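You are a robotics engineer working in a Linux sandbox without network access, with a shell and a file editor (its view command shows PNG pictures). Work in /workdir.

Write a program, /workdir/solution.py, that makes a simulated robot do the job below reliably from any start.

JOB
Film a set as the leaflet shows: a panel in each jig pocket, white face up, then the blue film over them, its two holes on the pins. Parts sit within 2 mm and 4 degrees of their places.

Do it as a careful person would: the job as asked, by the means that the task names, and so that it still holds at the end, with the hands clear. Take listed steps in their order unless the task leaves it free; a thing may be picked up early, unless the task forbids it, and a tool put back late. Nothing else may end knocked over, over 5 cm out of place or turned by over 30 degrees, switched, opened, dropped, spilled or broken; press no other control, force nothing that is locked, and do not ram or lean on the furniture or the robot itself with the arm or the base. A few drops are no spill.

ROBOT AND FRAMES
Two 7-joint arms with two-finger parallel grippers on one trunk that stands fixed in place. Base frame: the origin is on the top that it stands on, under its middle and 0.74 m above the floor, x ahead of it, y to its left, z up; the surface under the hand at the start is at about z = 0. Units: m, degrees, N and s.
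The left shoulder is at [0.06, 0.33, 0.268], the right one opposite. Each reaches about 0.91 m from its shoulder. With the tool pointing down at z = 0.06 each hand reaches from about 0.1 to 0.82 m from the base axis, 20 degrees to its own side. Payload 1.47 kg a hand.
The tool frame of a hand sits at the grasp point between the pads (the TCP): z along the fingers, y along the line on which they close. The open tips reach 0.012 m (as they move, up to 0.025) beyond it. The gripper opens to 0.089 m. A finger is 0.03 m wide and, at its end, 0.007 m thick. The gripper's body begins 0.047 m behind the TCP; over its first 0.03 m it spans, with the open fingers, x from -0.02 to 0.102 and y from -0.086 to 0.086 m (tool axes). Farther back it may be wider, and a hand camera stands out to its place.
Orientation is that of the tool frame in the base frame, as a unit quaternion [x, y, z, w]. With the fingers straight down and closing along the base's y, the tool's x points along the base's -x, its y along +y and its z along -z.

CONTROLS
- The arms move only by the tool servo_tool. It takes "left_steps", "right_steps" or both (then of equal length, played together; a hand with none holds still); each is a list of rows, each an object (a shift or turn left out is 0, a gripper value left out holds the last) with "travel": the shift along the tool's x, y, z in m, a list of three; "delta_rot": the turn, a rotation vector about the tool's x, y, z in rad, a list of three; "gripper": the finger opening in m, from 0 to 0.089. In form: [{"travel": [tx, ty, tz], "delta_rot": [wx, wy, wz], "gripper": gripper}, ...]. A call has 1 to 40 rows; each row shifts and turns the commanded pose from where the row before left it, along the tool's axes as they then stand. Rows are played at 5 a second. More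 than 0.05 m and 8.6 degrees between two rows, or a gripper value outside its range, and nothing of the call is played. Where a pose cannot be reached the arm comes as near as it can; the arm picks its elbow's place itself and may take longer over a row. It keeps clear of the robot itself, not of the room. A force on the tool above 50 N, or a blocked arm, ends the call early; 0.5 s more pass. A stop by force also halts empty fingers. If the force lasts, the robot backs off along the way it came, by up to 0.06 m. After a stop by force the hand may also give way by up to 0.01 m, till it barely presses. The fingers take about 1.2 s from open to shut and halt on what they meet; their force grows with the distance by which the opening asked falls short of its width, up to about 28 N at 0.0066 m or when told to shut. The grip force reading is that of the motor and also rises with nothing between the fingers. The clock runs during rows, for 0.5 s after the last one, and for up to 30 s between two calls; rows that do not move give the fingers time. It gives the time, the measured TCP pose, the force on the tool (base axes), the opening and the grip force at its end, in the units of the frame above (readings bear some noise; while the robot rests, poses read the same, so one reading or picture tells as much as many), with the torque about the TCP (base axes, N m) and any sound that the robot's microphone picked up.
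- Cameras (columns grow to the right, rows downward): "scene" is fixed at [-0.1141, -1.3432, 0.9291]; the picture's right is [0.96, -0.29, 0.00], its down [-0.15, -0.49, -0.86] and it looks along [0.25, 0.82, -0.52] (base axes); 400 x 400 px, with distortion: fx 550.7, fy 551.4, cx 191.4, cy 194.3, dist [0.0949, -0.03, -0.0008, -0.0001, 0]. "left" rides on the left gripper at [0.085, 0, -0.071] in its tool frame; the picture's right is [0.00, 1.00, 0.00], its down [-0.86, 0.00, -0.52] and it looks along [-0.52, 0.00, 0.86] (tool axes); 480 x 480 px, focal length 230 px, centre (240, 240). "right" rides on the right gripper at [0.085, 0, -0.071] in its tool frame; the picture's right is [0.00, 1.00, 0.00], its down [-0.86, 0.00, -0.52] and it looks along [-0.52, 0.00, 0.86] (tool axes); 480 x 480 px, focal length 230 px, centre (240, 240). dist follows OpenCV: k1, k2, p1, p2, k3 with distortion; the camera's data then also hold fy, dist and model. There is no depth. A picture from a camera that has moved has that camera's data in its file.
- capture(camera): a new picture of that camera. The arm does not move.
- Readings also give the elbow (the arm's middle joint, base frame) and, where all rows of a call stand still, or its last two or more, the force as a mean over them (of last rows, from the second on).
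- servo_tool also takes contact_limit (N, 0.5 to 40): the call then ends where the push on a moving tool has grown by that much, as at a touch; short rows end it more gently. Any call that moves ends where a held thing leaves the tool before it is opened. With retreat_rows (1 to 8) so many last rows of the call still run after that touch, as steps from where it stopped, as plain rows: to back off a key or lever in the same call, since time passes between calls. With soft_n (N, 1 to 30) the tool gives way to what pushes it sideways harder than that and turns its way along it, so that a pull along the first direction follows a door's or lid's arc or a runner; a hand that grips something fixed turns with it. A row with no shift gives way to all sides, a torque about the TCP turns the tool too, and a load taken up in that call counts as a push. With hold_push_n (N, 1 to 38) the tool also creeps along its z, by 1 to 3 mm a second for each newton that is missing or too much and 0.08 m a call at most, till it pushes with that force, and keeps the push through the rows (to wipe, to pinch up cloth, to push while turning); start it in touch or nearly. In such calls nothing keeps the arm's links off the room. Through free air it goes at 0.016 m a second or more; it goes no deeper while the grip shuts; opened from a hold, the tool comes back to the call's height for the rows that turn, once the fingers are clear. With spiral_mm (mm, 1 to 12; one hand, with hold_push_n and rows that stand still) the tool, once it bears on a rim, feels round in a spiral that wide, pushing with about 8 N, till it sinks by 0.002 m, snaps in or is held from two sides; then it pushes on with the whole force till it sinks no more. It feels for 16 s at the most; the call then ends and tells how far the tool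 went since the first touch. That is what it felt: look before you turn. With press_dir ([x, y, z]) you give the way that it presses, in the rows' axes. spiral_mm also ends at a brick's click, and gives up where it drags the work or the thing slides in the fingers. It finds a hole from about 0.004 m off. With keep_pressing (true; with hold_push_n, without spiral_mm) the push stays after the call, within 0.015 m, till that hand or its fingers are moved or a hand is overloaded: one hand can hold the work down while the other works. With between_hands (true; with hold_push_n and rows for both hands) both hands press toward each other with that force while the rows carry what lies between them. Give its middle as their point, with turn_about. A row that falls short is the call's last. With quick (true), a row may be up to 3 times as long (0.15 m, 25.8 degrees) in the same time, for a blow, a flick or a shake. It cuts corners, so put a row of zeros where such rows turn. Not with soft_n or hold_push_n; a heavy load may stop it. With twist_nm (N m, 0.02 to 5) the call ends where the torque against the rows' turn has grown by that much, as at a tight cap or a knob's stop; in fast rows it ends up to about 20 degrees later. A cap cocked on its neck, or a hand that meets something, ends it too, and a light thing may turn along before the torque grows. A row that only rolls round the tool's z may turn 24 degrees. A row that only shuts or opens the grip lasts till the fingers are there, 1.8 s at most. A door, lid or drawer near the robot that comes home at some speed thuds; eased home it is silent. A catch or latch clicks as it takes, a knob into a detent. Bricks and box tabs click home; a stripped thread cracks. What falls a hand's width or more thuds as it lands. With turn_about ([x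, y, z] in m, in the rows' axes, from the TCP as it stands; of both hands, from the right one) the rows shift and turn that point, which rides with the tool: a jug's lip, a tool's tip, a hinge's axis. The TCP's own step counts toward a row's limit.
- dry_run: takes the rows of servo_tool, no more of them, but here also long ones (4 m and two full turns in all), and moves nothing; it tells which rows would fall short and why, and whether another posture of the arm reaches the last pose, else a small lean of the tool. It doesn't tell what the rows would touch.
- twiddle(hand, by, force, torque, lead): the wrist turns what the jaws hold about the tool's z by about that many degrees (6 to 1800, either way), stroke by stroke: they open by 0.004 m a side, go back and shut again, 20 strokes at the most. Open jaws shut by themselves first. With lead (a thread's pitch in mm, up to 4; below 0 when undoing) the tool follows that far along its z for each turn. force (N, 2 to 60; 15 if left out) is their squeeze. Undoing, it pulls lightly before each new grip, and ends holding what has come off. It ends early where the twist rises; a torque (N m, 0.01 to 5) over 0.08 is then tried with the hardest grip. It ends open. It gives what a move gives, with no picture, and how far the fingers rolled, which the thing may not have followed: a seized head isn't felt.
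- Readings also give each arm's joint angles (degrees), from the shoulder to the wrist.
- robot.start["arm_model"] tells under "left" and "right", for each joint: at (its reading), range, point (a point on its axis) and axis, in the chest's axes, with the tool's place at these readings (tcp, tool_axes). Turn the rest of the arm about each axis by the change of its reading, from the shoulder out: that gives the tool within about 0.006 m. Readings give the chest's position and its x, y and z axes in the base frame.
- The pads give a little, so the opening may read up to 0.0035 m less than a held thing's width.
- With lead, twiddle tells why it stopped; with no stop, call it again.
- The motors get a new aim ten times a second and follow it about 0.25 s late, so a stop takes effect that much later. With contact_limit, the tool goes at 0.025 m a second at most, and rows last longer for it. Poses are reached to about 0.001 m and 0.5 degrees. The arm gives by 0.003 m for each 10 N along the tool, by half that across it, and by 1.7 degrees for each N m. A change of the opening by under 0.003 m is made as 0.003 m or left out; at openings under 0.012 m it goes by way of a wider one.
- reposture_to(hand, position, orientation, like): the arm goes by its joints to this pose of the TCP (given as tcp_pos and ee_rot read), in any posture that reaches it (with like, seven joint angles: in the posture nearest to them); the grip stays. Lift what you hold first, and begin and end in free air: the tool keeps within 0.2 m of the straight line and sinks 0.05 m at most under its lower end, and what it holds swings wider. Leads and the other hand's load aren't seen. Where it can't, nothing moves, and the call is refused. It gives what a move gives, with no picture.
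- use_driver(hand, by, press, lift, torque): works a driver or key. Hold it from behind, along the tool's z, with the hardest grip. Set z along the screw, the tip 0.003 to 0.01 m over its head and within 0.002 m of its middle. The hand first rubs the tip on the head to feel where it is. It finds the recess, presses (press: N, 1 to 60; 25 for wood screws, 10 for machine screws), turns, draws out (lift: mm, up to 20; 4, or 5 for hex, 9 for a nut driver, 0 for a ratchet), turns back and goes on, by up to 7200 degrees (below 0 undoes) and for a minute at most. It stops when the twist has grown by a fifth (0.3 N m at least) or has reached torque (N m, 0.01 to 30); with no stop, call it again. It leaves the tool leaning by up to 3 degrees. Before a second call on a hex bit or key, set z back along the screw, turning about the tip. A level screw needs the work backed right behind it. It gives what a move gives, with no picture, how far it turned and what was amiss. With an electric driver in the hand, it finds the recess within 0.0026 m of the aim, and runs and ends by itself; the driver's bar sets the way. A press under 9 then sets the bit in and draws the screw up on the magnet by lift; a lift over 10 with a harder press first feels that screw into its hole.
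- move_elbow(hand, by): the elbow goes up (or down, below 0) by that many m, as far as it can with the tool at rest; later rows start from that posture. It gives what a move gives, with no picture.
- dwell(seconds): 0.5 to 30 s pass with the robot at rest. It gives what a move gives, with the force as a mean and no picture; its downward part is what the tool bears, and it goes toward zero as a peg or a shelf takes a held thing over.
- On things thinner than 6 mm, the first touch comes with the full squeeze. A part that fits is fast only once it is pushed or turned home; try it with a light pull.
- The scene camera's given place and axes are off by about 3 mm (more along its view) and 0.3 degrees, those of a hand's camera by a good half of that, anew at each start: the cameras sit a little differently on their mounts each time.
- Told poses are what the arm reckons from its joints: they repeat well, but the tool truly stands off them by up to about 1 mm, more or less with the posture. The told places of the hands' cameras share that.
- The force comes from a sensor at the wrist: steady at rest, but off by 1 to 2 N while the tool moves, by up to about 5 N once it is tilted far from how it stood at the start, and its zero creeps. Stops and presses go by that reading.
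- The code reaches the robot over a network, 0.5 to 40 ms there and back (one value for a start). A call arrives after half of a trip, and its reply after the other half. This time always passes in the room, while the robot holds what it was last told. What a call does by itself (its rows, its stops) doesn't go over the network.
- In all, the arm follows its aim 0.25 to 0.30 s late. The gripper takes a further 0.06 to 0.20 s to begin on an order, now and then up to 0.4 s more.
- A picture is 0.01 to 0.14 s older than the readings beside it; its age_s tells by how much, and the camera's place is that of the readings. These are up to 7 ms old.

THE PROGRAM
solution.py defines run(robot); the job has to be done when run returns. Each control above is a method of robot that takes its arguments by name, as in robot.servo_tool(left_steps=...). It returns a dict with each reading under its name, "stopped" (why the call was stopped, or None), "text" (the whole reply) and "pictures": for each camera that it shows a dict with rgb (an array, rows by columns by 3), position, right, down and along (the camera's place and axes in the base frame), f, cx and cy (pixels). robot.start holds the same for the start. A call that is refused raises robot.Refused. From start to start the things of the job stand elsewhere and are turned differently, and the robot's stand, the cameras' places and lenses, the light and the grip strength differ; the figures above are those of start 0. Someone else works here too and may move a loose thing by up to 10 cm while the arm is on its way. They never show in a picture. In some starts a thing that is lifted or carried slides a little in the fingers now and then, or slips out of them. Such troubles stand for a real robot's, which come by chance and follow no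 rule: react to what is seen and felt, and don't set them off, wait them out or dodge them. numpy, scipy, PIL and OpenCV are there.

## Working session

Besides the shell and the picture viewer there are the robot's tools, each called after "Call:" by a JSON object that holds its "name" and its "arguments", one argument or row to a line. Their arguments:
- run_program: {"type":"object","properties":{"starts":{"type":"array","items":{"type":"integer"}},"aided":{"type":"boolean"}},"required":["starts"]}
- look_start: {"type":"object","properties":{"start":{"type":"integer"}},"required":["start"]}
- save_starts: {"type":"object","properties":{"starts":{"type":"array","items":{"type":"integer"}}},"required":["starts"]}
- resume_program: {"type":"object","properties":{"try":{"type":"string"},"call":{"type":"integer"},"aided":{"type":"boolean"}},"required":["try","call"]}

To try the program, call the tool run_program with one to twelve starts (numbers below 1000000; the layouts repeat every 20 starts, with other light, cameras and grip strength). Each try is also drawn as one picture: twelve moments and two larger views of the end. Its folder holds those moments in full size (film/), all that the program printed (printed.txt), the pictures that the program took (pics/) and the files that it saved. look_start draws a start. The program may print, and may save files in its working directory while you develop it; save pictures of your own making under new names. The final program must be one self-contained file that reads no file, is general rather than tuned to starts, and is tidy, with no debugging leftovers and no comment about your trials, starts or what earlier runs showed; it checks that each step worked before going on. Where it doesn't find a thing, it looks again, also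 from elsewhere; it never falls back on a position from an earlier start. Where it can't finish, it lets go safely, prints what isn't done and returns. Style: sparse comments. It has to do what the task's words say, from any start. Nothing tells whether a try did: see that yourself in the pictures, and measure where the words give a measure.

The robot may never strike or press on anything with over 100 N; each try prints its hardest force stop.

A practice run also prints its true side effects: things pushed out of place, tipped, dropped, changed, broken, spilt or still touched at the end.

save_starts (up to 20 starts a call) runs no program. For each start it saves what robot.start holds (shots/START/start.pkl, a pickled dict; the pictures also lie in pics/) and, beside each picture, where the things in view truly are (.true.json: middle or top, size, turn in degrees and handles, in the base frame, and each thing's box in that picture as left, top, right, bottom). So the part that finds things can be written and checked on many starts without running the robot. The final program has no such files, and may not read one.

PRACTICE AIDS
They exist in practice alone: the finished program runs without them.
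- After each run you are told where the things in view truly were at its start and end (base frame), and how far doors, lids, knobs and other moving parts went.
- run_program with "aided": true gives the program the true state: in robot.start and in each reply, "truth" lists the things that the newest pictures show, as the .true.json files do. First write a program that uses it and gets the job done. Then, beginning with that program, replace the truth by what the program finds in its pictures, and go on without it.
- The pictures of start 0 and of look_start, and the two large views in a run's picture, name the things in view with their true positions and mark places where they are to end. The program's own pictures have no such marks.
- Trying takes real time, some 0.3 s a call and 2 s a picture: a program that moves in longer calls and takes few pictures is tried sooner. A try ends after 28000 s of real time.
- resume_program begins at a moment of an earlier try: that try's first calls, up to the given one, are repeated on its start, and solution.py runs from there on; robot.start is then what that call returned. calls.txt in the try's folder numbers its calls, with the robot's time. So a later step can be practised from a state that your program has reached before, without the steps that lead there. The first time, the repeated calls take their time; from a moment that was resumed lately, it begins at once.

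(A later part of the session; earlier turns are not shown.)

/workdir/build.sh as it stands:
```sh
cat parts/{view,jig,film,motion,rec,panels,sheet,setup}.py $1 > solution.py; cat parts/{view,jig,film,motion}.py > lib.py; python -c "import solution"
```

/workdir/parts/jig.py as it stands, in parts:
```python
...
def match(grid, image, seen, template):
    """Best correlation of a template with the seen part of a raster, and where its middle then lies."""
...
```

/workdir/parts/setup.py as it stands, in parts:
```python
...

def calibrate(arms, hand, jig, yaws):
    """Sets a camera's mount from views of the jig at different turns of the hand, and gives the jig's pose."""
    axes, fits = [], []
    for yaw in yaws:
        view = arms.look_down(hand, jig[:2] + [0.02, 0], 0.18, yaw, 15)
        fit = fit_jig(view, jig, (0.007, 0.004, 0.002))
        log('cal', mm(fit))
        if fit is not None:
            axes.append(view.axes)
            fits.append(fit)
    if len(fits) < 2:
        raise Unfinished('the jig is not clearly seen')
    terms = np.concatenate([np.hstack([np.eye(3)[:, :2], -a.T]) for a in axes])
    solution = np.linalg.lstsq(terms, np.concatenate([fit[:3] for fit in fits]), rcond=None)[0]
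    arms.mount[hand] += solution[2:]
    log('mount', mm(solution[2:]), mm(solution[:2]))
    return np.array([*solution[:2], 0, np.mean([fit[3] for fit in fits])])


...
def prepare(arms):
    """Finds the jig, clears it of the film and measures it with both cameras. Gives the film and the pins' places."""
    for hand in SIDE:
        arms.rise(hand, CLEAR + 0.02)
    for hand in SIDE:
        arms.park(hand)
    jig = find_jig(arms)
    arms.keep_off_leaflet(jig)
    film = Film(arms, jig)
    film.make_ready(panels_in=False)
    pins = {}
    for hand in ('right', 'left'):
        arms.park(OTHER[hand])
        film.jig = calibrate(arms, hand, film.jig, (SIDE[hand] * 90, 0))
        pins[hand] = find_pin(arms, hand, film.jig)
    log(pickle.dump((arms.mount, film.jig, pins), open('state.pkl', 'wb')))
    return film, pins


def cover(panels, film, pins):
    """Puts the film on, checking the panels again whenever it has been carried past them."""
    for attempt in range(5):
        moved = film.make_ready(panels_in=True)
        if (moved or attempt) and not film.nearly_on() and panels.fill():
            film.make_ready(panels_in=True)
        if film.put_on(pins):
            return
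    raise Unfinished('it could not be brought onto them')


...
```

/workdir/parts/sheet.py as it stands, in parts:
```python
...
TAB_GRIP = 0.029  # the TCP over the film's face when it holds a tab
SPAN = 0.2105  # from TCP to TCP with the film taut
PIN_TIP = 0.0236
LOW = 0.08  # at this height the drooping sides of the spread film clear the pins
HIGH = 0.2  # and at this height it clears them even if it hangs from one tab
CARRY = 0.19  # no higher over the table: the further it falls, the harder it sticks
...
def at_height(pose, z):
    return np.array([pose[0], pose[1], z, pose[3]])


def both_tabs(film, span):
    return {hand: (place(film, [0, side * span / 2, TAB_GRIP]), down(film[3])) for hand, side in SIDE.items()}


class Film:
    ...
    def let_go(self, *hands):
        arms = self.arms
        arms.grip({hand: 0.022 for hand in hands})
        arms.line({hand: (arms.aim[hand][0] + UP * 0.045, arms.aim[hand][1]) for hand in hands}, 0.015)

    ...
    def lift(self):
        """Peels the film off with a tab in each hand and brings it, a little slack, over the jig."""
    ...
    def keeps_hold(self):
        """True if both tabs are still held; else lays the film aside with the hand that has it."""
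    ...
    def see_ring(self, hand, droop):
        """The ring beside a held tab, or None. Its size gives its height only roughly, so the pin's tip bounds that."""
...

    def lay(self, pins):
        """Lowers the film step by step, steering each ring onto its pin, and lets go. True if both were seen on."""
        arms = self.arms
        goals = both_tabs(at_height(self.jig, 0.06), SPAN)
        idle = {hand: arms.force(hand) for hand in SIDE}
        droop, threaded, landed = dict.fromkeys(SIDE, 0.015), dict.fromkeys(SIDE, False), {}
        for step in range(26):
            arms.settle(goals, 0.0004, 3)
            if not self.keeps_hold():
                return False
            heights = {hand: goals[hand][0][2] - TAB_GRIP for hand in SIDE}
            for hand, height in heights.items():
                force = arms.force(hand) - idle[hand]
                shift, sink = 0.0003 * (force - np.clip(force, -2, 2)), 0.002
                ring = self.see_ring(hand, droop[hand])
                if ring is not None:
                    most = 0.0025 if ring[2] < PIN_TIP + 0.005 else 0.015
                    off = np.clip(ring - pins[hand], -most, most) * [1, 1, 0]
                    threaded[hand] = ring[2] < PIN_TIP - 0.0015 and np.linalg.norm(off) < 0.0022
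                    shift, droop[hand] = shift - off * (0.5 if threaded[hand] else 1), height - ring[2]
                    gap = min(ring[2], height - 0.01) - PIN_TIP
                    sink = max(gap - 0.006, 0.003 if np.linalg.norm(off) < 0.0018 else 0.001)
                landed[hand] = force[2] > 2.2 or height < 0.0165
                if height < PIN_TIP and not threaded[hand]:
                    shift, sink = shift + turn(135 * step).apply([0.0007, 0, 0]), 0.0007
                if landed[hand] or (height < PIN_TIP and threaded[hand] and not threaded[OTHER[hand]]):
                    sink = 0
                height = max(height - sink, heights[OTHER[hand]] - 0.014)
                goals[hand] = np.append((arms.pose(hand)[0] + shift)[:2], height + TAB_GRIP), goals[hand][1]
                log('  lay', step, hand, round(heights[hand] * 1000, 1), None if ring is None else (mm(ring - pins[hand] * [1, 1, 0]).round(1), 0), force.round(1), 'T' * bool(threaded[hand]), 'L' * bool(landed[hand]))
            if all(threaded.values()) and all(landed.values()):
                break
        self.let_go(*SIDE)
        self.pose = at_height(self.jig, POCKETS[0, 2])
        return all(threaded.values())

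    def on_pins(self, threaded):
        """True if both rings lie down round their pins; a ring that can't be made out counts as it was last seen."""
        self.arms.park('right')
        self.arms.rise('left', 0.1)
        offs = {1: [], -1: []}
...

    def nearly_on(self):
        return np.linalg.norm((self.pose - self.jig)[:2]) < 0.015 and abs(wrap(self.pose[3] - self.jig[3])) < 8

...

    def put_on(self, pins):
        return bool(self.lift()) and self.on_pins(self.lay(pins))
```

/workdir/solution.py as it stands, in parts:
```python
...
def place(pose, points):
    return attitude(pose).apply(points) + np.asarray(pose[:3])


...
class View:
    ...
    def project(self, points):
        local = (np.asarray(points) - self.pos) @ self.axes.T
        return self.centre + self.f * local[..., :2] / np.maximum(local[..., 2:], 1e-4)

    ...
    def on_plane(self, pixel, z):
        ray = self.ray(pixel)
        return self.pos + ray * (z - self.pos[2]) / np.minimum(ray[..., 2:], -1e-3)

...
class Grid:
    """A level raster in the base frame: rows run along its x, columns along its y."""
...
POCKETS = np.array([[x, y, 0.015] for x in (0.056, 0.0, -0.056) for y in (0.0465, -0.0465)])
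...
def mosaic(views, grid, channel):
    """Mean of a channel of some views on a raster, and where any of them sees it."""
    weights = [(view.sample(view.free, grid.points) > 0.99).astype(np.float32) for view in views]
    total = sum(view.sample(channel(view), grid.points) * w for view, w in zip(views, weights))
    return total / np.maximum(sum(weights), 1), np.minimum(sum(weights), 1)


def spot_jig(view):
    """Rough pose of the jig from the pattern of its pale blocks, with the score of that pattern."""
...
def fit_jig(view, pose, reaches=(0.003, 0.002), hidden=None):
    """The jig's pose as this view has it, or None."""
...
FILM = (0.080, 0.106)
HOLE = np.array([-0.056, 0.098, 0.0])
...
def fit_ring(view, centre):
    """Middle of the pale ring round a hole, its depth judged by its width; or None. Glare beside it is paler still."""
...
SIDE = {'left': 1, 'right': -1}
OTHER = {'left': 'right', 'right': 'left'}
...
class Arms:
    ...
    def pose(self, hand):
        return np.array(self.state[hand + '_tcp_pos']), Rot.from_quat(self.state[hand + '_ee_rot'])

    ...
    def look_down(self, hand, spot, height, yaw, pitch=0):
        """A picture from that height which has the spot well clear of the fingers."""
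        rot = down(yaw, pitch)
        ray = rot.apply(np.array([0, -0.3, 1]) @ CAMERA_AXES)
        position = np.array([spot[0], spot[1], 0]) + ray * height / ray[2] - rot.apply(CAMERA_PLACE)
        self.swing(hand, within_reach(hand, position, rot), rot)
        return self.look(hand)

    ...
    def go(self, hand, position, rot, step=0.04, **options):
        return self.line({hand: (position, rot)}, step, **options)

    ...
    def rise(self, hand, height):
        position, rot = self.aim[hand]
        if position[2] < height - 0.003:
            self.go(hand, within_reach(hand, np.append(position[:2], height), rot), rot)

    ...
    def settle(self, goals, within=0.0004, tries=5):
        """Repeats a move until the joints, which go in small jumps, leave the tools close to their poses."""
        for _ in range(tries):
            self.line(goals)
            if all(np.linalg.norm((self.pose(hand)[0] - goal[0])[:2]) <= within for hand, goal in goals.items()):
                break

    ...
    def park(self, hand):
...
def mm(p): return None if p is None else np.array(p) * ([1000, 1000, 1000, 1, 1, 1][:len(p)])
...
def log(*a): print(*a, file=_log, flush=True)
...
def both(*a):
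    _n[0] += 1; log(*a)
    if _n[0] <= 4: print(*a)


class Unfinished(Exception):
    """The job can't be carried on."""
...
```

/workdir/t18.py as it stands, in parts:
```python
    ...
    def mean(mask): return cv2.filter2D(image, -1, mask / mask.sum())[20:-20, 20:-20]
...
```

```bash
cd /workdir; cp -r parts parts_060; python - <<'EOF'
import re
p='parts/sheet.py'; s=open(p).read()
a=s.index("    def lay(self, pins):"); b=s.index("    def nearly_on(self):")
s=s[:a]+'''    def lay(self, pins):
        """Lowers the film step by step, steering each ring onto its pin, and lets go. True if it then lies on both."""
        arms = self.arms
        goals = both_tabs(at_height(self.jig, 0.06), SPAN)
        idle = {hand: arms.force(hand) for hand in SIDE}
        droop, threaded, landed = dict.fromkeys(SIDE, 0.015), dict.fromkeys(SIDE, False), {}
        aims, nudges = dict(pins), {hand: itertools.cycle(NUDGES) for hand in SIDE}
        for step in range(36):
            arms.settle(goals, 0.0004, 3)
            if not self.keeps_hold():
                return False
            heights = {hand: goals[hand][0][2] - TAB_GRIP for hand in SIDE}
            for hand, height in heights.items():
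                force, shift, sink = arms.force(hand) - idle[hand], np.zeros(3), 0.002
                landed[hand] = force[2] > 2.2 or height < 0.0165
                ring = self.see_ring(hand, droop[hand])
                if ring is not None:
                    threaded[hand] = ring[2] < PIN_TIP - 0.0015 and np.linalg.norm((ring - pins[hand])[:2]) < 0.0028
                hanging = landed[hand] and not threaded[hand] and height < PIN_TIP
                if hanging:
                    aims[hand] = pins[hand] + next(nudges[hand])
                if ring is not None:
                    most = 0.0025 if ring[2] < PIN_TIP + 0.005 else 0.015
                    off = np.clip(ring - aims[hand], -most, most) * [1, 1, 0]
                    shift, droop[hand] = -off * (0.5 if threaded[hand] else 1), height - ring[2]
                    gap = min(ring[2], height - 0.01) - PIN_TIP
                    sink = max(gap - 0.006, 0.003 if np.linalg.norm(off) < 0.0018 else 0.001)
                if hanging:
                    sink = height - PIN_TIP - 0.005
                elif landed[hand] or (height < PIN_TIP and threaded[hand] and not threaded[OTHER[hand]]):
                    sink = 0
                borne = np.array([2 if threaded[hand] else 6, 2, 2])
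                shift += 0.0003 * (force - np.clip(force, -borne, borne))
                height = max(height - sink, heights[OTHER[hand]] - 0.014)
                goals[hand] = np.append((arms.pose(hand)[0] + shift)[:2], height + TAB_GRIP), goals[hand][1]
                log('  lay', step, hand, round(heights[hand] * 1000, 1), None if ring is None else (mm(ring - pins[hand] * [1, 1, 0]).round(1), 0), force.round(1), 'T' * bool(threaded[hand]), 'L' * bool(landed[hand]), 'H' * bool(hanging))
            if all(threaded.values()) and all(landed.values()):
                break
        self.let_go(*SIDE)
        self.pose = at_height(self.jig, POCKETS[0, 2])
        return self.on_pins(all(threaded.values()))

    def on_pins(self, threaded):
        """True if the film covers the jig with both rings down; a ring that isn't made out counts as last seen."""
        self.arms.park('right')
        self.arms.rise('left', 0.1)
        offs = {1: [], -1: []}
        for offset, yaw in (((-0.01, 0), 0), ((-0.04, 0), 20), ((-0.03, 0.02), 45), ((-0.03, -0.03), 30)):
            view = self.arms.look_down('left', self.jig[:2] + offset, 0.17, yaw, 10)
            if mosaic([view], Grid(self.pose, FILM, 0.004), lambda view: view.blue)[0].mean() < 0.35:
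                return False
            for side, seen in offs.items():
                pin = place(self.jig, HOLE * [1, side, 1] + [0, 0, 0.0155])
                ring = fit_ring(view, pin)
                if ring is not None:
                    seen.append(np.linalg.norm(view.on_plane(view.project(ring), pin[2]) - pin))
            log('  check', {side: np.array(seen) * 1000 for side, seen in offs.items()})
            if all(seen and min(seen) < 0.0022 for seen in offs.values()):
                return True
        return all(min(seen) < 0.0022 if seen else threaded for seen in offs.values())

'''+s[b:]
s=s.replace('''

    def put_on(self, pins):
        return bool(self.lift()) and self.on_pins(self.lay(pins))
''','\n')
s=s.replace('''PIN_TIP = 0.0236
''','''PIN_TIP = 0.0236
NUDGES = 0.0012 * np.array([[1, 0, 0], [-1, 0, 0], [0, 1, 0], [0, -1, 0]])  # for a ring that hangs on its pin's tip
''')
open(p,'w').write(s)
p='parts/setup.py'; s=open(p).read()
s=s.replace("if film.put_on(pins):","if film.lift() and film.lay(pins):")
s=s.replace('''def calibrate(arms, hand, jig, yaws):
    """Sets a camera's mount from views of the jig at different turns of the hand, and gives the jig's pose."""
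    axes, fits = [], []
    for yaw in yaws:
        view = arms.look_down(hand, jig[:2] + [0.02, 0], 0.18, yaw, 15)
        fit = fit_jig(view, jig, (0.007, 0.004, 0.002))
        log('cal', mm(fit))
        if fit is not None:
            axes.append(view.axes)
            fits.append(fit)
    if len(fits) < 2:
        raise Unfinished('the jig is not clearly seen')
''','''def calibrate(arms, hand, jig):
    """Sets a camera's mount from two views of the jig at different turns of the hand, and gives the jig's pose."""
    axes, fits, reaches = [], [], (0.007, 0.004, 0.002)
    for yaw in (90, 0, 50, 110, -15):
        view = arms.look_down(hand, jig[:2] + [0.02, 0], 0.18, SIDE[hand] * yaw, 15)
        fit = fit_jig(view, jig, reaches)
        if fit is None:
            fit = fit_jig(view, spot_jig(view)[1], reaches)
        log('cal', mm(fit))
        if fit is not None and np.linalg.norm(fit[:2] - jig[:2]) < 0.025:
            axes.append(view.axes)
            fits.append(fit)
        if len(fits) > 1 and np.ptp(axes, axis=0).max() > 0.5:
            break
    else:
        raise Unfinished('the jig is not clearly seen')
''')
s=s.replace("calibrate(arms, hand, film.jig, (SIDE[hand] * 90, 0))","calibrate(arms, hand, film.jig)")
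open(p,'w').write(s)
EOF
tail -c 300 parts/sheet.py; bash build.sh; grep -n "put_on" solution.py
```

```text
ve((1, -1), True)
            if not panels_in and plan[2][1] > self.jig[1]:
                if not on_jig:
                    return moves > 0
                plan = self.plan_move((-1,), False)
            self.move(*plan)
        raise Unfinished('the film could not be laid out beside the jig')
```

```bash
cd /workdir; python - <<'EOF'
p='parts/sheet.py'; s=open(p).read()
s=s.replace('''                hanging = landed[hand] and not threaded[hand] and height < PIN_TIP
                if hanging:
                    aims[hand] = pins[hand] + next(nudges[hand])
''','''                hanging = force[2] > 2.2 and not threaded[hand]
                if hanging:
                    aim = pins[hand] + next(nudges[hand])
                    shift, aims[hand] = aim - aims[hand], aim
''')
s=s.replace("sink = height - PIN_TIP - 0.005","sink = min(height - PIN_TIP - 0.005, 0)")
s=s.replace("for step in range(36):\n            arms.settle(goals","for step in range(36):\n            arms.settle(goals")
open(p,'w').write(s)
EOF
bash build.sh
```

```text
(no output)
```

Call:
{"name": "run_program", "arguments": {
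  "starts": [68,71,64,46,2,50]
}}

```text
start 68: the program ran to its end; ended at 415 s after 349 calls; force stops 0; side effects: none; picture: runs/061_start68/film.png
truly, at the start (base frame, m): framed light panel middle [0.369, 0.101, 0.014], turned -90.0 degrees; framed light panel middle [0.367, -0.001, 0.014], turned -90.0 degrees; framed light panel middle [0.299, 0.102, 0.014], turned -92.0 degrees; framed light panel middle [0.3, -0.004, 0.014], turned -91.0 degrees; framed light panel middle [0.236, 0.096, 0.014], turned -89.0 degrees; framed light panel middle [0.232, -0.003, 0.014], turned -90.0 degrees; blue tabbed film middle [0.022, -0.554, 0.013], turned 149.0 degrees; filming leaflet middle [0.521, -0.139, 0.133], turned -90.0 degrees
truly, at the end (base frame, m): blue tabbed film middle [0.301, -0.22, 0.028], turned -90.0 degrees
  touched [303.5  -64.39   9.33  -0.18]
Done: six panels are seated and the film lies on both pins.

start 71: the program ran to its end; ended at 400 s after 316 calls; force stops 0; side effects: none; picture: runs/061_start71/film.png
truly, at the start (base frame, m): framed light panel middle [0.419, 0.351, 0.014], turned -90.0 degrees; framed light panel middle [0.415, 0.253, 0.014], turned -94.0 degrees; framed light panel middle [0.349, 0.352, 0.014], turned -92.0 degrees; framed light panel middle [0.35, 0.246, 0.014], turned -91.0 degrees; framed light panel middle [0.277, 0.343, 0.014], turned -84.0 degrees; framed light panel middle [0.282, 0.247, 0.014], turned -90.0 degrees; blue tabbed film middle [0.56, -0.441, 0.013], turned -44.0 degrees; filming leaflet middle [0.573, 0.04, 0.133], turned -91.0 degrees
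truly, at the end (base frame, m): blue tabbed film middle [0.351, 0.03, 0.029], turned -90.0 degrees
Done: six panels are seated and the film lies on both pins.

start 64: the program ran to its end; ended at 356 s after 315 calls; force stops 0; side effects: none; picture: runs/061_start64/film.png
truly, at the start (base frame, m): framed light panel middle [0.425, 0.45, 0.014], turned -96.0 degrees; framed light panel middle [0.411, 0.349, 0.014], turned -98.0 degrees; framed light panel middle [0.346, 0.447, 0.014], turned -84.0 degrees; framed light panel middle [0.35, 0.346, 0.014], turned -91.0 degrees; framed light panel middle [0.283, 0.452, 0.014], turned -88.0 degrees; framed light panel middle [0.271, 0.355, 0.014], turned -90.0 degrees; blue tabbed film middle [0.194, -0.142, 0.015], turned -103.0 degrees; filming leaflet middle [0.576, 0.062, 0.133], turned -90.0 degrees
truly, at the end (base frame, m): blue tabbed film middle [0.351, 0.13, 0.028], turned -90.0 degrees
Done: six panels are seated and the film lies on both pins.

start 46: the program ran to its end; ended at 412 s after 330 calls; force stops 0; side effects: none; picture: runs/061_start46/film.png
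truly, at the start (base frame, m): framed light panel middle [0.411, 0.292, 0.014], turned -91.0 degrees; framed light panel middle [0.417, 0.199, 0.014], turned -90.0 degrees; framed light panel middle [0.347, 0.299, 0.014], turned -87.0 degrees; framed light panel middle [0.357, 0.197, 0.014], turned -92.0 degrees; framed light panel middle [0.274, 0.298, 0.014], turned -91.0 degrees; framed light panel middle [0.282, 0.197, 0.014], turned -90.0 degrees; blue tabbed film middle [0.522, -0.535, 0.013], turned -73.0 degrees; filming leaflet middle [0.584, -0.137, 0.133], turned -89.0 degrees
truly, at the end (base frame, m): blue tabbed film middle [0.35, -0.02, 0.028], turned -90.0 degrees
  [short] left [405.61 -63.6   45.5 ] 0.7 0.4 stopped in row 1 (left hand): the held thing left the tool; the commanded pose is now the  [2.9, 27.4, 41.5, 131.2, 6.5, 12.7, -57.4]
  LOST
Done: six panels are seated and the film lies on both pins.

start 2: the program ran to its end; ended at 412 s after 385 calls; force stops 0; side effects: none; picture: runs/061_start2/film.png
truly, at the start (base frame, m): framed light panel middle [0.419, 0.251, 0.014], turned -90.0 degrees; framed light panel middle [0.417, 0.155, 0.014], turned -80.0 degrees; framed light panel middle [0.349, 0.253, 0.014], turned -92.0 degrees; framed light panel middle [0.346, 0.157, 0.014], turned -94.0 degrees; framed light panel middle [0.283, 0.252, 0.014], turned -88.0 degrees; framed light panel middle [0.286, 0.154, 0.014], turned -91.0 degrees; blue tabbed film middle [0.618, -0.46, 0.013], turned -6.0 degrees; filming leaflet middle [0.625, -0.052, 0.133], turned -89.0 degrees
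truly, at the end (base frame, m): blue tabbed film middle [0.35, -0.071, 0.028], turned -90.0 degrees
Done: six panels are seated and the film lies on both pins.

start 50: the program ran to its end; ended at 488 s after 407 calls; force stops 0; side effects: none; picture: runs/061_start50/film.png
truly, at the start (base frame, m): framed light panel middle [0.369, 0.201, 0.014], turned -90.0 degrees; framed light panel middle [0.364, 0.105, 0.014], turned -83.0 degrees; framed light panel middle [0.292, 0.2, 0.014], turned -90.0 degrees; framed light panel middle [0.305, 0.102, 0.014], turned -86.0 degrees; framed light panel middle [0.228, 0.203, 0.014], turned -89.0 degrees; framed light panel middle [0.246, 0.106, 0.014], turned -92.0 degrees; blue tabbed film middle [0.03, -0.561, 0.013], turned -135.0 degrees; filming leaflet middle [0.533, -0.071, 0.133], turned -95.0 degrees
truly, at the end (base frame, m): blue tabbed film middle [0.301, -0.12, 0.028], turned -90.0 degrees
Done: six panels are seated and the film lies on both pins.
```

```bash
cd /workdir; for d in runs/061_*; do echo "$d steps $(grep -c '  lay ' $d/log.txt) hang $(grep -c ' H$' $d/log.txt) $(grep check $d/log.txt | tail -1 | cut -c1-80) cal $(grep -c '^cal' $d/log.txt)"; done; for s in 68 2 50; do echo == $s; grep "  lay " runs/061_start$s/log.txt | sed 's/(array(//; s/), 0)//' | awk '$4<33' | cut -c1-90 | head -36; done
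```

```text
runs/061_start2 steps 54 hang 2   check {1: array([1.45]), -1: array([0.79])} cal 4
runs/061_start46 steps 26 hang 0   check {1: array([0.6]), -1: array([0.41])} cal 4
runs/061_start50 steps 30 hang 1   check {1: array([1.24]), -1: array([1.39])} cal 4
runs/061_start64 steps 26 hang 0   check {1: array([0.42]), -1: array([0.7])} cal 4
runs/061_start68 steps 34 hang 2   check {1: array([1.33]), -1: array([1.69])} cal 4
runs/061_start71 steps 26 hang 0   check {1: array([0.64]), -1: array([0.66])} cal 4
== 68
  lay 8 right 31.0 [-0.5, -0.4, 22.3] [1.5 0.  0. ]   
  lay 9 left 30.5 [-0.5, -0.1, 22.6] [ 0.1 -0.7  0. ]   
  lay 9 right 28.0 [-0. , -0.5, 18.4] [ 0.1  0.7 -0.3] T  
  lay 10 left 27.5 [ 0.6,  0.3, 24.1] [-0.4 -1.1  0.4]   
  lay 10 right 25.0 [-0.6, -0.1, 18.6] [0.4 1.1 0. ] T  
  lay 11 left 24.5 [ 0.9,  0.1, 23.8] [-1.7  1.7  4. ]  L H
  lay 11 right 22.0 [-0.1, -0.4, 16.9] [-1.  -2.4  1.3] T  
  lay 12 left 28.6 [ 0.4,  0. , 23.7] [ 0.4 -0.9 -0.7]   
  lay 12 right 22.0 [-0.1, -0.2, 16.7] [-1.2 -2.3  1.5] T  
  lay 13 left 25.6 [ 2. ,  0.3, 24. ] [-2.   0.   0.1]   
  lay 13 right 22.0 [-0.2, -0.1, 17.3] [-1.6 -2.   0.9] T  
  lay 14 left 22.6 [ 2.1,  0.4, 24.5] [-2.4  3.4  6.5]  L H
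  lay 14 right 22.0 [-0.2, -0.1, 17.2] [-2.  -2.1  1. ] T  
  lay 15 left 28.6 [-1.6,  0.2, 17.9] [1.  0.  2.2] T  
  lay 15 right 22.0 [ 0.2, -0.3, 16.4] [-2.7 -1.3  1.4] T  
  lay 16 left 25.6 [-0.9, -0.4, 16.1] [1.  0.6 3.5] T L 
  lay 16 right 19.0 [-0.1, -0.2, 16.3] [-4.  -3.2  6.6] T L 
== 2
  lay 5 left 31.9 [-0.9,  0.1, 27.3] [-2.6 -0.1 -0.4]   
  lay 6 left 28.9 [-0.7, -0.3, 25.6] [-3.6  1.6 -0.3]   
  lay 7 left 25.9 [-1. , -0. , 24.3] [-3.7  0.3 -0.6]   
  lay 8 left 22.9 [-1.1,  0. , 22.9] [-5.1  1.3 -0.5]   
  lay 8 right 31.8 [-0.7,  0.2, 21.1] [ 2.3 -0.3  0.1] T  
  lay 9 left 19.9 [-0.7, -0. , 21.9] [-6.1  1.3 -0.1] T  
  lay 9 right 28.8 [-0.2, -0.6, 19.8] [ 1.7 -0.4  0.2] T  
  lay 10 left 16.9 [-1. ,  0.4, 21.8] [-3.3  1.4  1.3] T  
  lay 10 right 25.8 [-0.4, -0.5, 18.5] [ 1.9 -3.1  0.3] T  
  lay 11 left 13.9 [-0.8,  0.2, 22.2] [-8.6  6.4 12.8]  L H
  lay 11 right 22.8 [-0.3, -0.9, 16.7] [ 1.2 -3.5  0.1] T  
  lay 12 left 28.6 [-0.5,  0.4, 25.6] [-5.3 -0.9 -1.5]   
  lay 12 right 22.8 [ 0. , -0.4, 16.1] [ 0.5  1.9 -0.4] T  
  lay 13 left 25.6 [-0.7,  0.2, 25.1] [-6.   0.9 -0.6]   
  lay 13 right 22.8 [ 0. , -0.2, 16.3] [ 1.8 -2.8  0.2] T  
  lay 14 left 24.6 [-0.6,  0.5, 23.4] [-6.8  1.  -0.2]   
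  lay 14 right 22.8 [-0.2, -0.2, 16.9] [ 1.2 -0.7  0.1] T  
  lay 15 left 23.6 [-0.6,  0.4, 22.8] [-4.9  1.4 -0.1]   
  lay 15 right 22.8 [-0. , -0.6, 16.2] [ 1.  -0.5  0. ] T  
  lay 16 left 22.6 [-0.6,  0.4, 22.9] [-6.6  1.3  0. ]   
  lay 16 right 22.8 [-0.1, -0.2, 16.5] [ 1.8 -2.8  0.1] T  
  lay 17 left 21.6 [-0.7,  0.5, 23. ] [-5.2  1.5 -0.1]   
  lay 17 right 22.8 [-0.4, -0.4, 16.1] [ 1.2 -0.9 -0.2] T  
  lay 18 left 20.6 [-0.6,  0.5, 23.5] [-6.9  1.6  1. ]   
  lay 18 right 22.8 [ 0.1, -0.4, 16.5] [ 0.  -3.7  1.1] T  
  lay 19 left 19.6 [-0.6,  0.2, 23. ] [-7.3  1.4  0.4]   
  lay 19 right 22.8 [-0. , -0.8, 16.7] [ 1.2 -2.2  0.6] T  
  lay 20 left 18.6 [-0.9,  0.1, 23.5] [-6.5  1.6  1.5]   
  lay 20 right 22.8 [-0.1, -0.9, 16.8] [ 0.2 -4.1  0.9] T  
  lay 21 left 17.6 [-0.8,  0.1, 23.4] [-8.3  1.7  2.3]  L H
  lay 21 right 22.8 [ 0.2, -0.8, 16.8] [-1.7 -1.1 -0.6] T  
  lay 22 left 28.6 [-0.6, -0.1, 25.6] [-3.3  1.9 -1. ]   
  lay 22 right 22.8 [ 0. , -0.6, 18.1] [-0.9 -3.3  1.4] T  
  lay 23 left 25.6 [-1.2,  0.4, 21.8] [-0.7  2.5 -0.4] T  
  lay 23 right 22.8 [ 0.3, -0.4, 16.5] [-0.4 -2.3  1.5] T  
  lay 24 left 22.6 [-1.4,  0.3, 22.4] [-0.6  3.4 -0.6]   
== 50
  lay 5 right 30.9 [-2. , -0. , 27.6] [2.9 0.5 0.2]   
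  lay 6 left 31.9 [ 0.7, -0.6, 27.1] [-1.8 -0.3 -0.4]   
  lay 6 right 29.9 [-0.4, -0.5, 27.4] [2.5 0.7 0.2]   
  lay 7 left 28.9 [ 0.3,  0.7, 26.3] [-1.4 -0.9  0.1]   
  lay 7 right 26.9 [-0.8,  0. , 26. ] [2.6 0.3 0.2]   
  lay 8 left 25.9 [-0.3, -0.3, 25. ] [-3.2  1.6 -0.3]   
  lay 8 right 23.9 [-0.8, -0.8, 25.1] [1.7 0.4 0.4]   
  lay 9 left 22.9 [-0.1, -0. , 23.7] [-5.4  1.1 -0.4]   
  lay 9 right 20.9 [-0.8, -0.3, 23.3] [-0.7 -0.3 -0.1]   
  lay 10 left 19.9 [ 0.3, -0.3, 22. ] [-6.   1.4  0.2] T  
  lay 10 right 17.9 [-1. , -0.2, 23.4] [-0.9 -0.7  0.4]   
  lay 11 left 19.9 [-0.9, -0.3, 20.2] [-0.4  2.1  0.3] T  
  lay 11 right 14.9 [-0.3, -0.2, 21.2] [-2.6 -0.7  0.6] T L 
  lay 12 left 19.9 [-0.3, -0.1, 21. ] [-4.5  0.6 -0.7] T  
  lay 12 right 14.9 [-0.3, -0.3, 21.3] [ 0.2 -0.4  0.2] T L 
  lay 13 left 16.9 [ 0.2, -0. , 19.4] [-2.   1.2 -0.2] T  
  lay 13 right 14.9 [-0.4, -0.4, 21.3] [-0.6 -0.7  0.5] T L 
  lay 14 left 13.9 [ 0.2,  0. , 17.7] [-4.1  1.8  3.2] T L 
  lay 14 right 14.9 [-0.4, -0.4, 21.1] [-1.2 -0.8  0.6] T L 
```

```bash
cd /workdir; cat > t28.py <<'EOF'
import re, glob, numpy as np
np.set_printoptions(suppress=True, precision=2, linewidth=200)
R = []
for f in sorted(glob.glob('runs/05[7-9]_*/log.txt') + glob.glob('runs/06*/log.txt')):
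    prev = None
    for l in open(f):
        m = re.match(r'  lay (\d+) (\w+) ([\d.]+) \(array\(\[(.*?)\]\), (.*?)\) \[(.*?)\]', l)
        if m:
            r = [float(m[3]), *map(float, m[4].split(',')), *map(float, m[6].split())]
            if m[2] == 'left': prev = (m[1], r)
            elif prev and prev[0] == m[1]: R.append(prev[1] + r)
R = np.array(R)
h = (R[:, 0] + R[:, 7]) / 2
for lo, hi in ((45, 55), (40, 45), (36, 40), (33, 36), (30, 33), (27, 30), (24, 27), (21, 24), (18, 21), (13, 18)):
    k = R[(h >= lo) & (h < hi)]
    print(lo, len(k), 'L x,y,z', np.median(k[:, 1:4], axis=0), 'R', np.median(k[:, 8:11], axis=0), 'net', np.median(k[:, 4:7] + k[:, 11:14], axis=0), 'shear', np.median(k[:, 4:6] - k[:, 11:13], axis=0) / 2)
EOF
python t28.py
```

```text
45 49 L x,y,z [-0.5  0.3 31. ] R [ 0.   0.1 29.9] net [0.2 0.  0.2] shear [-1.05 -0.3 ]
40 52 L x,y,z [-0.65 -0.1  28.75] R [-0.6  0.  27.6] net [ 0.4  -0.05  0.3 ] shear [-0.97 -0.25]
36 45 L x,y,z [-0.4 -0.1 27.3] R [-0.5  0.1 26.9] net [ 0.2 -0.1  0.2] shear [-1.3 -0.2]
33 26 L x,y,z [-0.65  0.   25.  ] R [-0.45 -0.05 24.75] net [ 0.  -0.1  0. ] shear [-1.2  -0.38]
30 33 L x,y,z [-0.9  0.  24.3] R [-0.7  0.2 24.2] net [0.1 0.1 0.2] shear [-2.15 -0.35]
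27 41 L x,y,z [-0.7  0.  22.9] R [-0.6  0.1 24.2] net [-0.1  0.1  0.2] shear [-2.  -0.5]
24 48 L x,y,z [-0.6   0.   21.95] R [-0.5  -0.15 21.95] net [-0.4  0.2  0.1] shear [-1.6 -0.3]
21 72 L x,y,z [-0.75  0.   22.6 ] R [-0.2 -0.1 20.9] net [-2.95  0.3   0.45] shear [-0.73 -0.2 ]
18 73 L x,y,z [-0.2 -0.1 20.4] R [-0.3 -0.3 18.9] net [-2.  -0.6  2.8] shear [ 0.5  -0.05]
13 43 L x,y,z [-0.3  0.1 19.1] R [-0.1 -0.2 17.7] net [-2.4  0.1  2.8] shear [-0.55  0.95]
```

```bash
cd /workdir; python - <<'EOF'
p='parts/sheet.py'; s=open(p).read()
s=s.replace("[[1, 0, 0], [-1, 0, 0], [0, 1, 0], [0, -1, 0]]","[[-1, 0, 0], [1, 0, 0], [0, 1, 0], [0, -1, 0]]")
s=s.replace("2 if threaded[hand] else 6, 2, 2","2 if threaded[hand] else 4, 2, 2")
open(p,'w').write(s)
EOF
bash build.sh
```

```text
(no output)
```

Call:
{"name": "run_program", "arguments": {
  "starts": [72,73,74,75,76,77,78,79,80,81,82,83]
}}

```text
start 72: the program ran to its end; ended at 430 s after 372 calls; force stops 0; side effects: none; picture: runs/062_start72/film.png
truly, at the start (base frame, m): framed light panel middle [0.419, 0.151, 0.014], turned -90.0 degrees; framed light panel middle [0.425, 0.051, 0.014], turned -85.0 degrees; framed light panel middle [0.359, 0.145, 0.014], turned -88.0 degrees; framed light panel middle [0.343, 0.047, 0.014], turned -91.0 degrees; framed light panel middle [0.295, 0.147, 0.014], turned -92.0 degrees; framed light panel middle [0.282, 0.047, 0.014], turned -90.0 degrees; blue tabbed film middle [0.166, -0.55, 0.013], turned -71.0 degrees; filming leaflet middle [0.586, -0.151, 0.133], turned -95.0 degrees
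truly, at the end (base frame, m): blue tabbed film middle [0.35, -0.17, 0.028], turned -90.0 degrees
  [short] left [ 370.86 -103.54   89.42] 4.2 0.4  [16.8, 20.5, 35.5, 124.3, -4.0, 27.1, -37.0]
Done: six panels are seated and the film lies on both pins.

start 73: the program ran to its end; ended at 384 s after 329 calls; force stops 0; side effects: none; picture: runs/062_start73/film.png
truly, at the start (base frame, m): framed light panel middle [0.419, 0.351, 0.014], turned -90.0 degrees; framed light panel middle [0.429, 0.249, 0.014], turned -91.0 degrees; framed light panel middle [0.349, 0.352, 0.014], turned -92.0 degrees; framed light panel middle [0.348, 0.253, 0.014], turned -92.0 degrees; framed light panel middle [0.283, 0.352, 0.014], turned -88.0 degrees; framed light panel middle [0.278, 0.255, 0.014], turned -97.0 degrees; blue tabbed film middle [0.222, -0.357, 0.015], turned 95.0 degrees; filming leaflet middle [0.574, 0.011, 0.133], turned -89.0 degrees
truly, at the end (base frame, m): blue tabbed film middle [0.35, 0.03, 0.03], turned -90.0 degrees
Done: six panels are seated and the film lies on both pins.

start 74: the program ran to its end; ended at 402 s after 328 calls; force stops 0; side effects: none; picture: runs/062_start74/film.png
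truly, at the start (base frame, m): framed light panel middle [0.319, 0.295, 0.014], turned -86.0 degrees; framed light panel middle [0.317, 0.199, 0.014], turned -90.0 degrees; framed light panel middle [0.253, 0.296, 0.014], turned -91.0 degrees; framed light panel middle [0.255, 0.199, 0.014], turned -86.0 degrees; framed light panel middle [0.19, 0.298, 0.014], turned -90.0 degrees; framed light panel middle [0.185, 0.196, 0.014], turned -91.0 degrees; blue tabbed film middle [0.409, -0.361, 0.016], turned -7.0 degrees; filming leaflet middle [0.487, 0.015, 0.133], turned -91.0 degrees
truly, at the end (base frame, m): blue tabbed film middle [0.251, -0.02, 0.028], turned -90.0 degrees
  [short] right [189.89 298.2   63.  ] 230.8 0.2 (row 2: the arm would meet the other arm; short by 0.038 m and 0.0 degrees) [45.2, 21.0, 38.5, 90.5, -12.3, 53.2, -3.7]
Done: six panels are seated and the film lies on both pins.

start 75: the program ran to its end; ended at 461 s after 408 calls; force stops 0; side effects: none; picture: runs/062_start75/film.png
truly, at the start (base frame, m): framed light panel middle [0.419, 0.251, 0.014], turned -90.0 degrees; framed light panel middle [0.415, 0.155, 0.014], turned -88.0 degrees; framed light panel middle [0.349, 0.253, 0.014], turned -92.0 degrees; framed light panel middle [0.349, 0.152, 0.014], turned -95.0 degrees; framed light panel middle [0.283, 0.252, 0.014], turned -88.0 degrees; framed light panel middle [0.288, 0.148, 0.014], turned -90.0 degrees; blue tabbed film middle [0.465, -0.599, 0.013], turned -2.0 degrees; filming leaflet middle [0.596, -0.095, 0.133], turned -89.0 degrees
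truly, at the end (base frame, m): blue tabbed film middle [0.35, -0.07, 0.028], turned -90.0 degrees
  [short] right [ 382.   -595.57  219.45] 0.7 0.3 stopped in row 4 (right hand): the held thing left the tool; the commanded pose is now the [-45.3, -9.2, 5.3, 128.4, 1.4, 60.8, 51.0]
  [short] right [ 336.91 -371.89  218.95] 195.7 137.3 stopped in row 8 (right hand): the held thing left the tool; the commanded pose is now the [-50.4, -13.7, 13.8, 132.5, 3.5, 60.8, 28.1]
  [short] left [ 358.59 -196.39  331.1 ] 5.1 0.4  [39.8, 31.8, 34.4, 61.7, -17.5, 91.4, -135.0]
Done: six panels are seated and the film lies on both pins.

start 76: the program ran to its end; ended at 471 s after 384 calls; force stops 0; side effects: none; picture: runs/062_start76/film.png
truly, at the start (base frame, m): framed light panel middle [0.428, 0.351, 0.014], turned -88.0 degrees; framed light panel middle [0.417, 0.249, 0.014], turned -90.0 degrees; framed light panel middle [0.361, 0.348, 0.014], turned -99.0 degrees; framed light panel middle [0.35, 0.246, 0.014], turned -91.0 degrees; framed light panel middle [0.276, 0.349, 0.014], turned -81.0 degrees; framed light panel middle [0.293, 0.248, 0.014], turned -85.0 degrees; blue tabbed film middle [0.436, -0.498, 0.013], turned -160.0 degrees; filming leaflet middle [0.606, -0.019, 0.133], turned -88.0 degrees
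truly, at the end (base frame, m): blue tabbed film middle [0.351, 0.029, 0.028], turned -90.0 degrees
  [short] left [ 374.3  -123.86  229.  ] 38.5 0.3 stopped in row 5 (left hand): the held thing left the tool; the commanded pose is now the  [11.5, 25.8, 51.8, 100.2, -22.0, 64.8, -121.9]
  [short] right [ 331.56 -324.87  229.  ] 38.8 0.3 stopped in row 5 (left hand): the held thing left the tool; the commanded pose is now the  [2.5, -38.7, -1.2, 156.7, -0.9, 62.3, -166.1]
Done: six panels are seated and the film lies on both pins.

start 77: the program ran to its end; ended at 486 s after 379 calls; force stops 0; side effects: none; picture: runs/062_start77/film.png
truly, at the start (base frame, m): framed light panel middle [0.36, 0.196, 0.014], turned -85.0 degrees; framed light panel middle [0.373, 0.1, 0.014], turned -87.0 degrees; framed light panel middle [0.299, 0.202, 0.014], turned -92.0 degrees; framed light panel middle [0.3, 0.096, 0.014], turned -91.0 degrees; framed light panel middle [0.239, 0.198, 0.014], turned -92.0 degrees; framed light panel middle [0.233, 0.101, 0.014], turned -90.0 degrees; blue tabbed film middle [0.021, -0.545, 0.013], turned 133.0 degrees; filming leaflet middle [0.551, -0.078, 0.133], turned -85.0 degrees
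truly, at the end (base frame, m): blue tabbed film middle [0.301, -0.12, 0.028], turned -90.0 degrees
  [short] right [299.77 112.86 219.15] 564.7 73.3 stopped in row 21 (right hand): the held thing left the tool; the commanded pose is now th [-24.1, -35.1, 0.1, 149.8, -0.5, 65.2, -130.5]
  [short] right [299.78  77.88 109.  ] 118.5 0.2 stopped in row 4 (right hand): the held thing left the tool; the commanded pose is now the [27.1, 20.9, 42.4, 101.9, -15.7, 63.1, -105.2]
  [stop] None
  touched [295.43 335.82  25.63   0.28]
Done: six panels are seated and the film lies on both pins.

start 78: the program ran to its end; ended at 432 s after 424 calls; force stops 0; side effects: none; picture: runs/062_start78/film.png
truly, at the start (base frame, m): framed light panel middle [0.414, 0.145, 0.014], turned -87.0 degrees; framed light panel middle [0.429, 0.047, 0.014], turned -92.0 degrees; framed light panel middle [0.349, 0.153, 0.014], turned -92.0 degrees; framed light panel middle [0.35, 0.046, 0.014], turned -91.0 degrees; framed light panel middle [0.293, 0.153, 0.014], turned -90.0 degrees; framed light panel middle [0.289, 0.047, 0.014], turned -88.0 degrees; blue tabbed film middle [0.145, -0.473, 0.016], turned 2.0 degrees; filming leaflet middle [0.581, -0.099, 0.133], turned -88.0 degrees
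truly, at the end (base frame, m): blue tabbed film middle [0.35, -0.169, 0.028], turned -90.0 degrees
Done: six panels are seated and the film lies on both pins.

start 79: the program ran to its end; ended at 413 s after 347 calls; force stops 0; side effects: none; picture: runs/062_start79/film.png
truly, at the start (base frame, m): framed light panel middle [0.328, 0.243, 0.014], turned -88.0 degrees; framed light panel middle [0.317, 0.149, 0.014], turned -90.0 degrees; framed light panel middle [0.249, 0.252, 0.014], turned -92.0 degrees; framed light panel middle [0.261, 0.154, 0.014], turned -93.0 degrees; framed light panel middle [0.186, 0.246, 0.014], turned -93.0 degrees; framed light panel middle [0.176, 0.148, 0.014], turned -82.0 degrees; blue tabbed film middle [-0.013, -0.539, 0.013], turned -34.0 degrees; filming leaflet middle [0.488, -0.019, 0.133], turned -86.0 degrees
truly, at the end (base frame, m): blue tabbed film middle [0.25, -0.07, 0.028], turned -90.0 degrees
Done: six panels are seated and the film lies on both pins.

start 80: the program ran to its end; ended at 174 s after 125 calls; force stops 0; side effects: none; picture: runs/062_start80/film.png
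truly, at the start (base frame, m): framed light panel middle [0.409, 0.145, 0.014], turned -87.0 degrees; framed light panel middle [0.417, 0.051, 0.014], turned -95.0 degrees; framed light panel middle [0.345, 0.151, 0.014], turned -95.0 degrees; framed light panel middle [0.358, 0.05, 0.014], turned -92.0 degrees; framed light panel middle [0.276, 0.148, 0.014], turned -92.0 degrees; framed light panel middle [0.287, 0.05, 0.014], turned -88.0 degrees; blue tabbed film middle [0.259, -0.183, 0.022], turned -69.0 degrees; filming leaflet middle [0.603, -0.077, 0.133], turned -88.0 degrees
truly, at the end (base frame, m): framed light panel middle [0.409, 0.145, 0.014], turned -87.0 degrees; framed light panel middle [0.417, 0.051, 0.014], turned -95.0 degrees; framed light panel middle [0.345, 0.151, 0.014], turned -95.0 degrees; framed light panel middle [0.358, 0.05, 0.014], turned -92.0 degrees; framed light panel middle [0.276, 0.148, 0.014], turned -92.0 degrees; framed light panel middle [0.287, 0.05, 0.014], turned -88.0 degrees; blue tabbed film middle [0.259, -0.18, 0.023], turned -69.0 degrees
  touched [ 296.35 -282.11   14.33   22.41]
  touched [ 295.41 -282.84   14.33   22.23]
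Not done: the panels are not all seated and the film is not on the pins (the film could not be laid out beside the jig).

start 81: the program ran to its end; ended at 375 s after 321 calls; force stops 0; side effects: none; picture: runs/062_start81/film.png
truly, at the start (base frame, m): framed light panel middle [0.424, 0.295, 0.014], turned -95.0 degrees; framed light panel middle [0.417, 0.199, 0.014], turned -90.0 degrees; framed light panel middle [0.349, 0.303, 0.014], turned -92.0 degrees; framed light panel middle [0.351, 0.198, 0.014], turned -93.0 degrees; framed light panel middle [0.284, 0.298, 0.014], turned -86.0 degrees; framed light panel middle [0.282, 0.197, 0.014], turned -90.0 degrees; blue tabbed film middle [0.216, -0.538, 0.013], turned 99.0 degrees; filming leaflet middle [0.592, -0.114, 0.133], turned -97.0 degrees
truly, at the end (base frame, m): blue tabbed film middle [0.35, -0.021, 0.028], turned -90.0 degrees
  [short] left [369.06  46.36  89.42] 4.1 0.4  [-3.4, 0.1, 42.9, 146.0, 26.1, 26.6, -72.9]
Done: six panels are seated and the film lies on both pins.

start 82: the program ran to its end; ended at 535 s after 437 calls; force stops 0; side effects: none; picture: runs/062_start82/film.png
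truly, at the start (base frame, m): framed light panel middle [0.419, 0.251, 0.014], turned -90.0 degrees; framed light panel middle [0.417, 0.155, 0.014], turned -80.0 degrees; framed light panel middle [0.349, 0.252, 0.014], turned -92.0 degrees; framed light panel middle [0.346, 0.157, 0.014], turned -94.0 degrees; framed light panel middle [0.283, 0.252, 0.014], turned -88.0 degrees; framed light panel middle [0.286, 0.153, 0.014], turned -92.0 degrees; blue tabbed film middle [0.618, -0.46, 0.013], turned -6.0 degrees; filming leaflet middle [0.625, -0.053, 0.133], turned -89.0 degrees
truly, at the end (base frame, m): blue tabbed film middle [0.35, -0.07, 0.028], turned -90.0 degrees
  [short] left [ 381.34 -211.75  229.  ] 63.4 2.0 stopped in row 4 (right hand): the held thing left the tool; the commanded pose is now the [39.9, 43.4, 32.1, 70.1, -22.4, 72.7, -131.1]
  [short] right [ 309.22 -404.18  229.  ] 62.1 1.8 stopped in row 4 (right hand): the held thing left the tool; the commanded pose is now the [4.5, -43.3, -24.3, 160.3, -18.9, 61.5, -162.0]
  [short] left [349.79  32.49 229.  ] 48.6 0.4 stopped in row 10 (right hand): the held thing left the tool; the commanded pose is now th [22.4, -17.7, 16.8, 134.1, 5.6, 62.8, -144.3]
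  [short] right [ 349.9  -173.01  229.  ] 48.0 0.3 stopped in row 10 (right hand): the held thing left the tool; the commanded pose is now th [16.3, -23.2, 17.0, 138.7, 7.5, 63.6, -151.4]
Done: six panels are seated and the film lies on both pins.

start 83: the program ran to its end; ended at 396 s after 331 calls; force stops 0; side effects: none; picture: runs/062_start83/film.png
truly, at the start (base frame, m): framed light panel middle [0.419, 0.151, 0.014], turned -90.0 degrees; framed light panel middle [0.419, 0.049, 0.014], turned -90.0 degrees; framed light panel middle [0.344, 0.147, 0.014], turned -91.0 degrees; framed light panel middle [0.35, 0.046, 0.014], turned -91.0 degrees; framed light panel middle [0.283, 0.152, 0.014], turned -88.0 degrees; framed light panel middle [0.278, 0.057, 0.014], turned -95.0 degrees; blue tabbed film middle [0.153, -0.578, 0.013], turned 125.0 degrees; filming leaflet middle [0.61, -0.172, 0.133], turned -91.0 degrees
truly, at the end (base frame, m): blue tabbed film middle [0.35, -0.17, 0.028], turned -90.0 degrees
Done: six panels are seated and the film lies on both pins.
```

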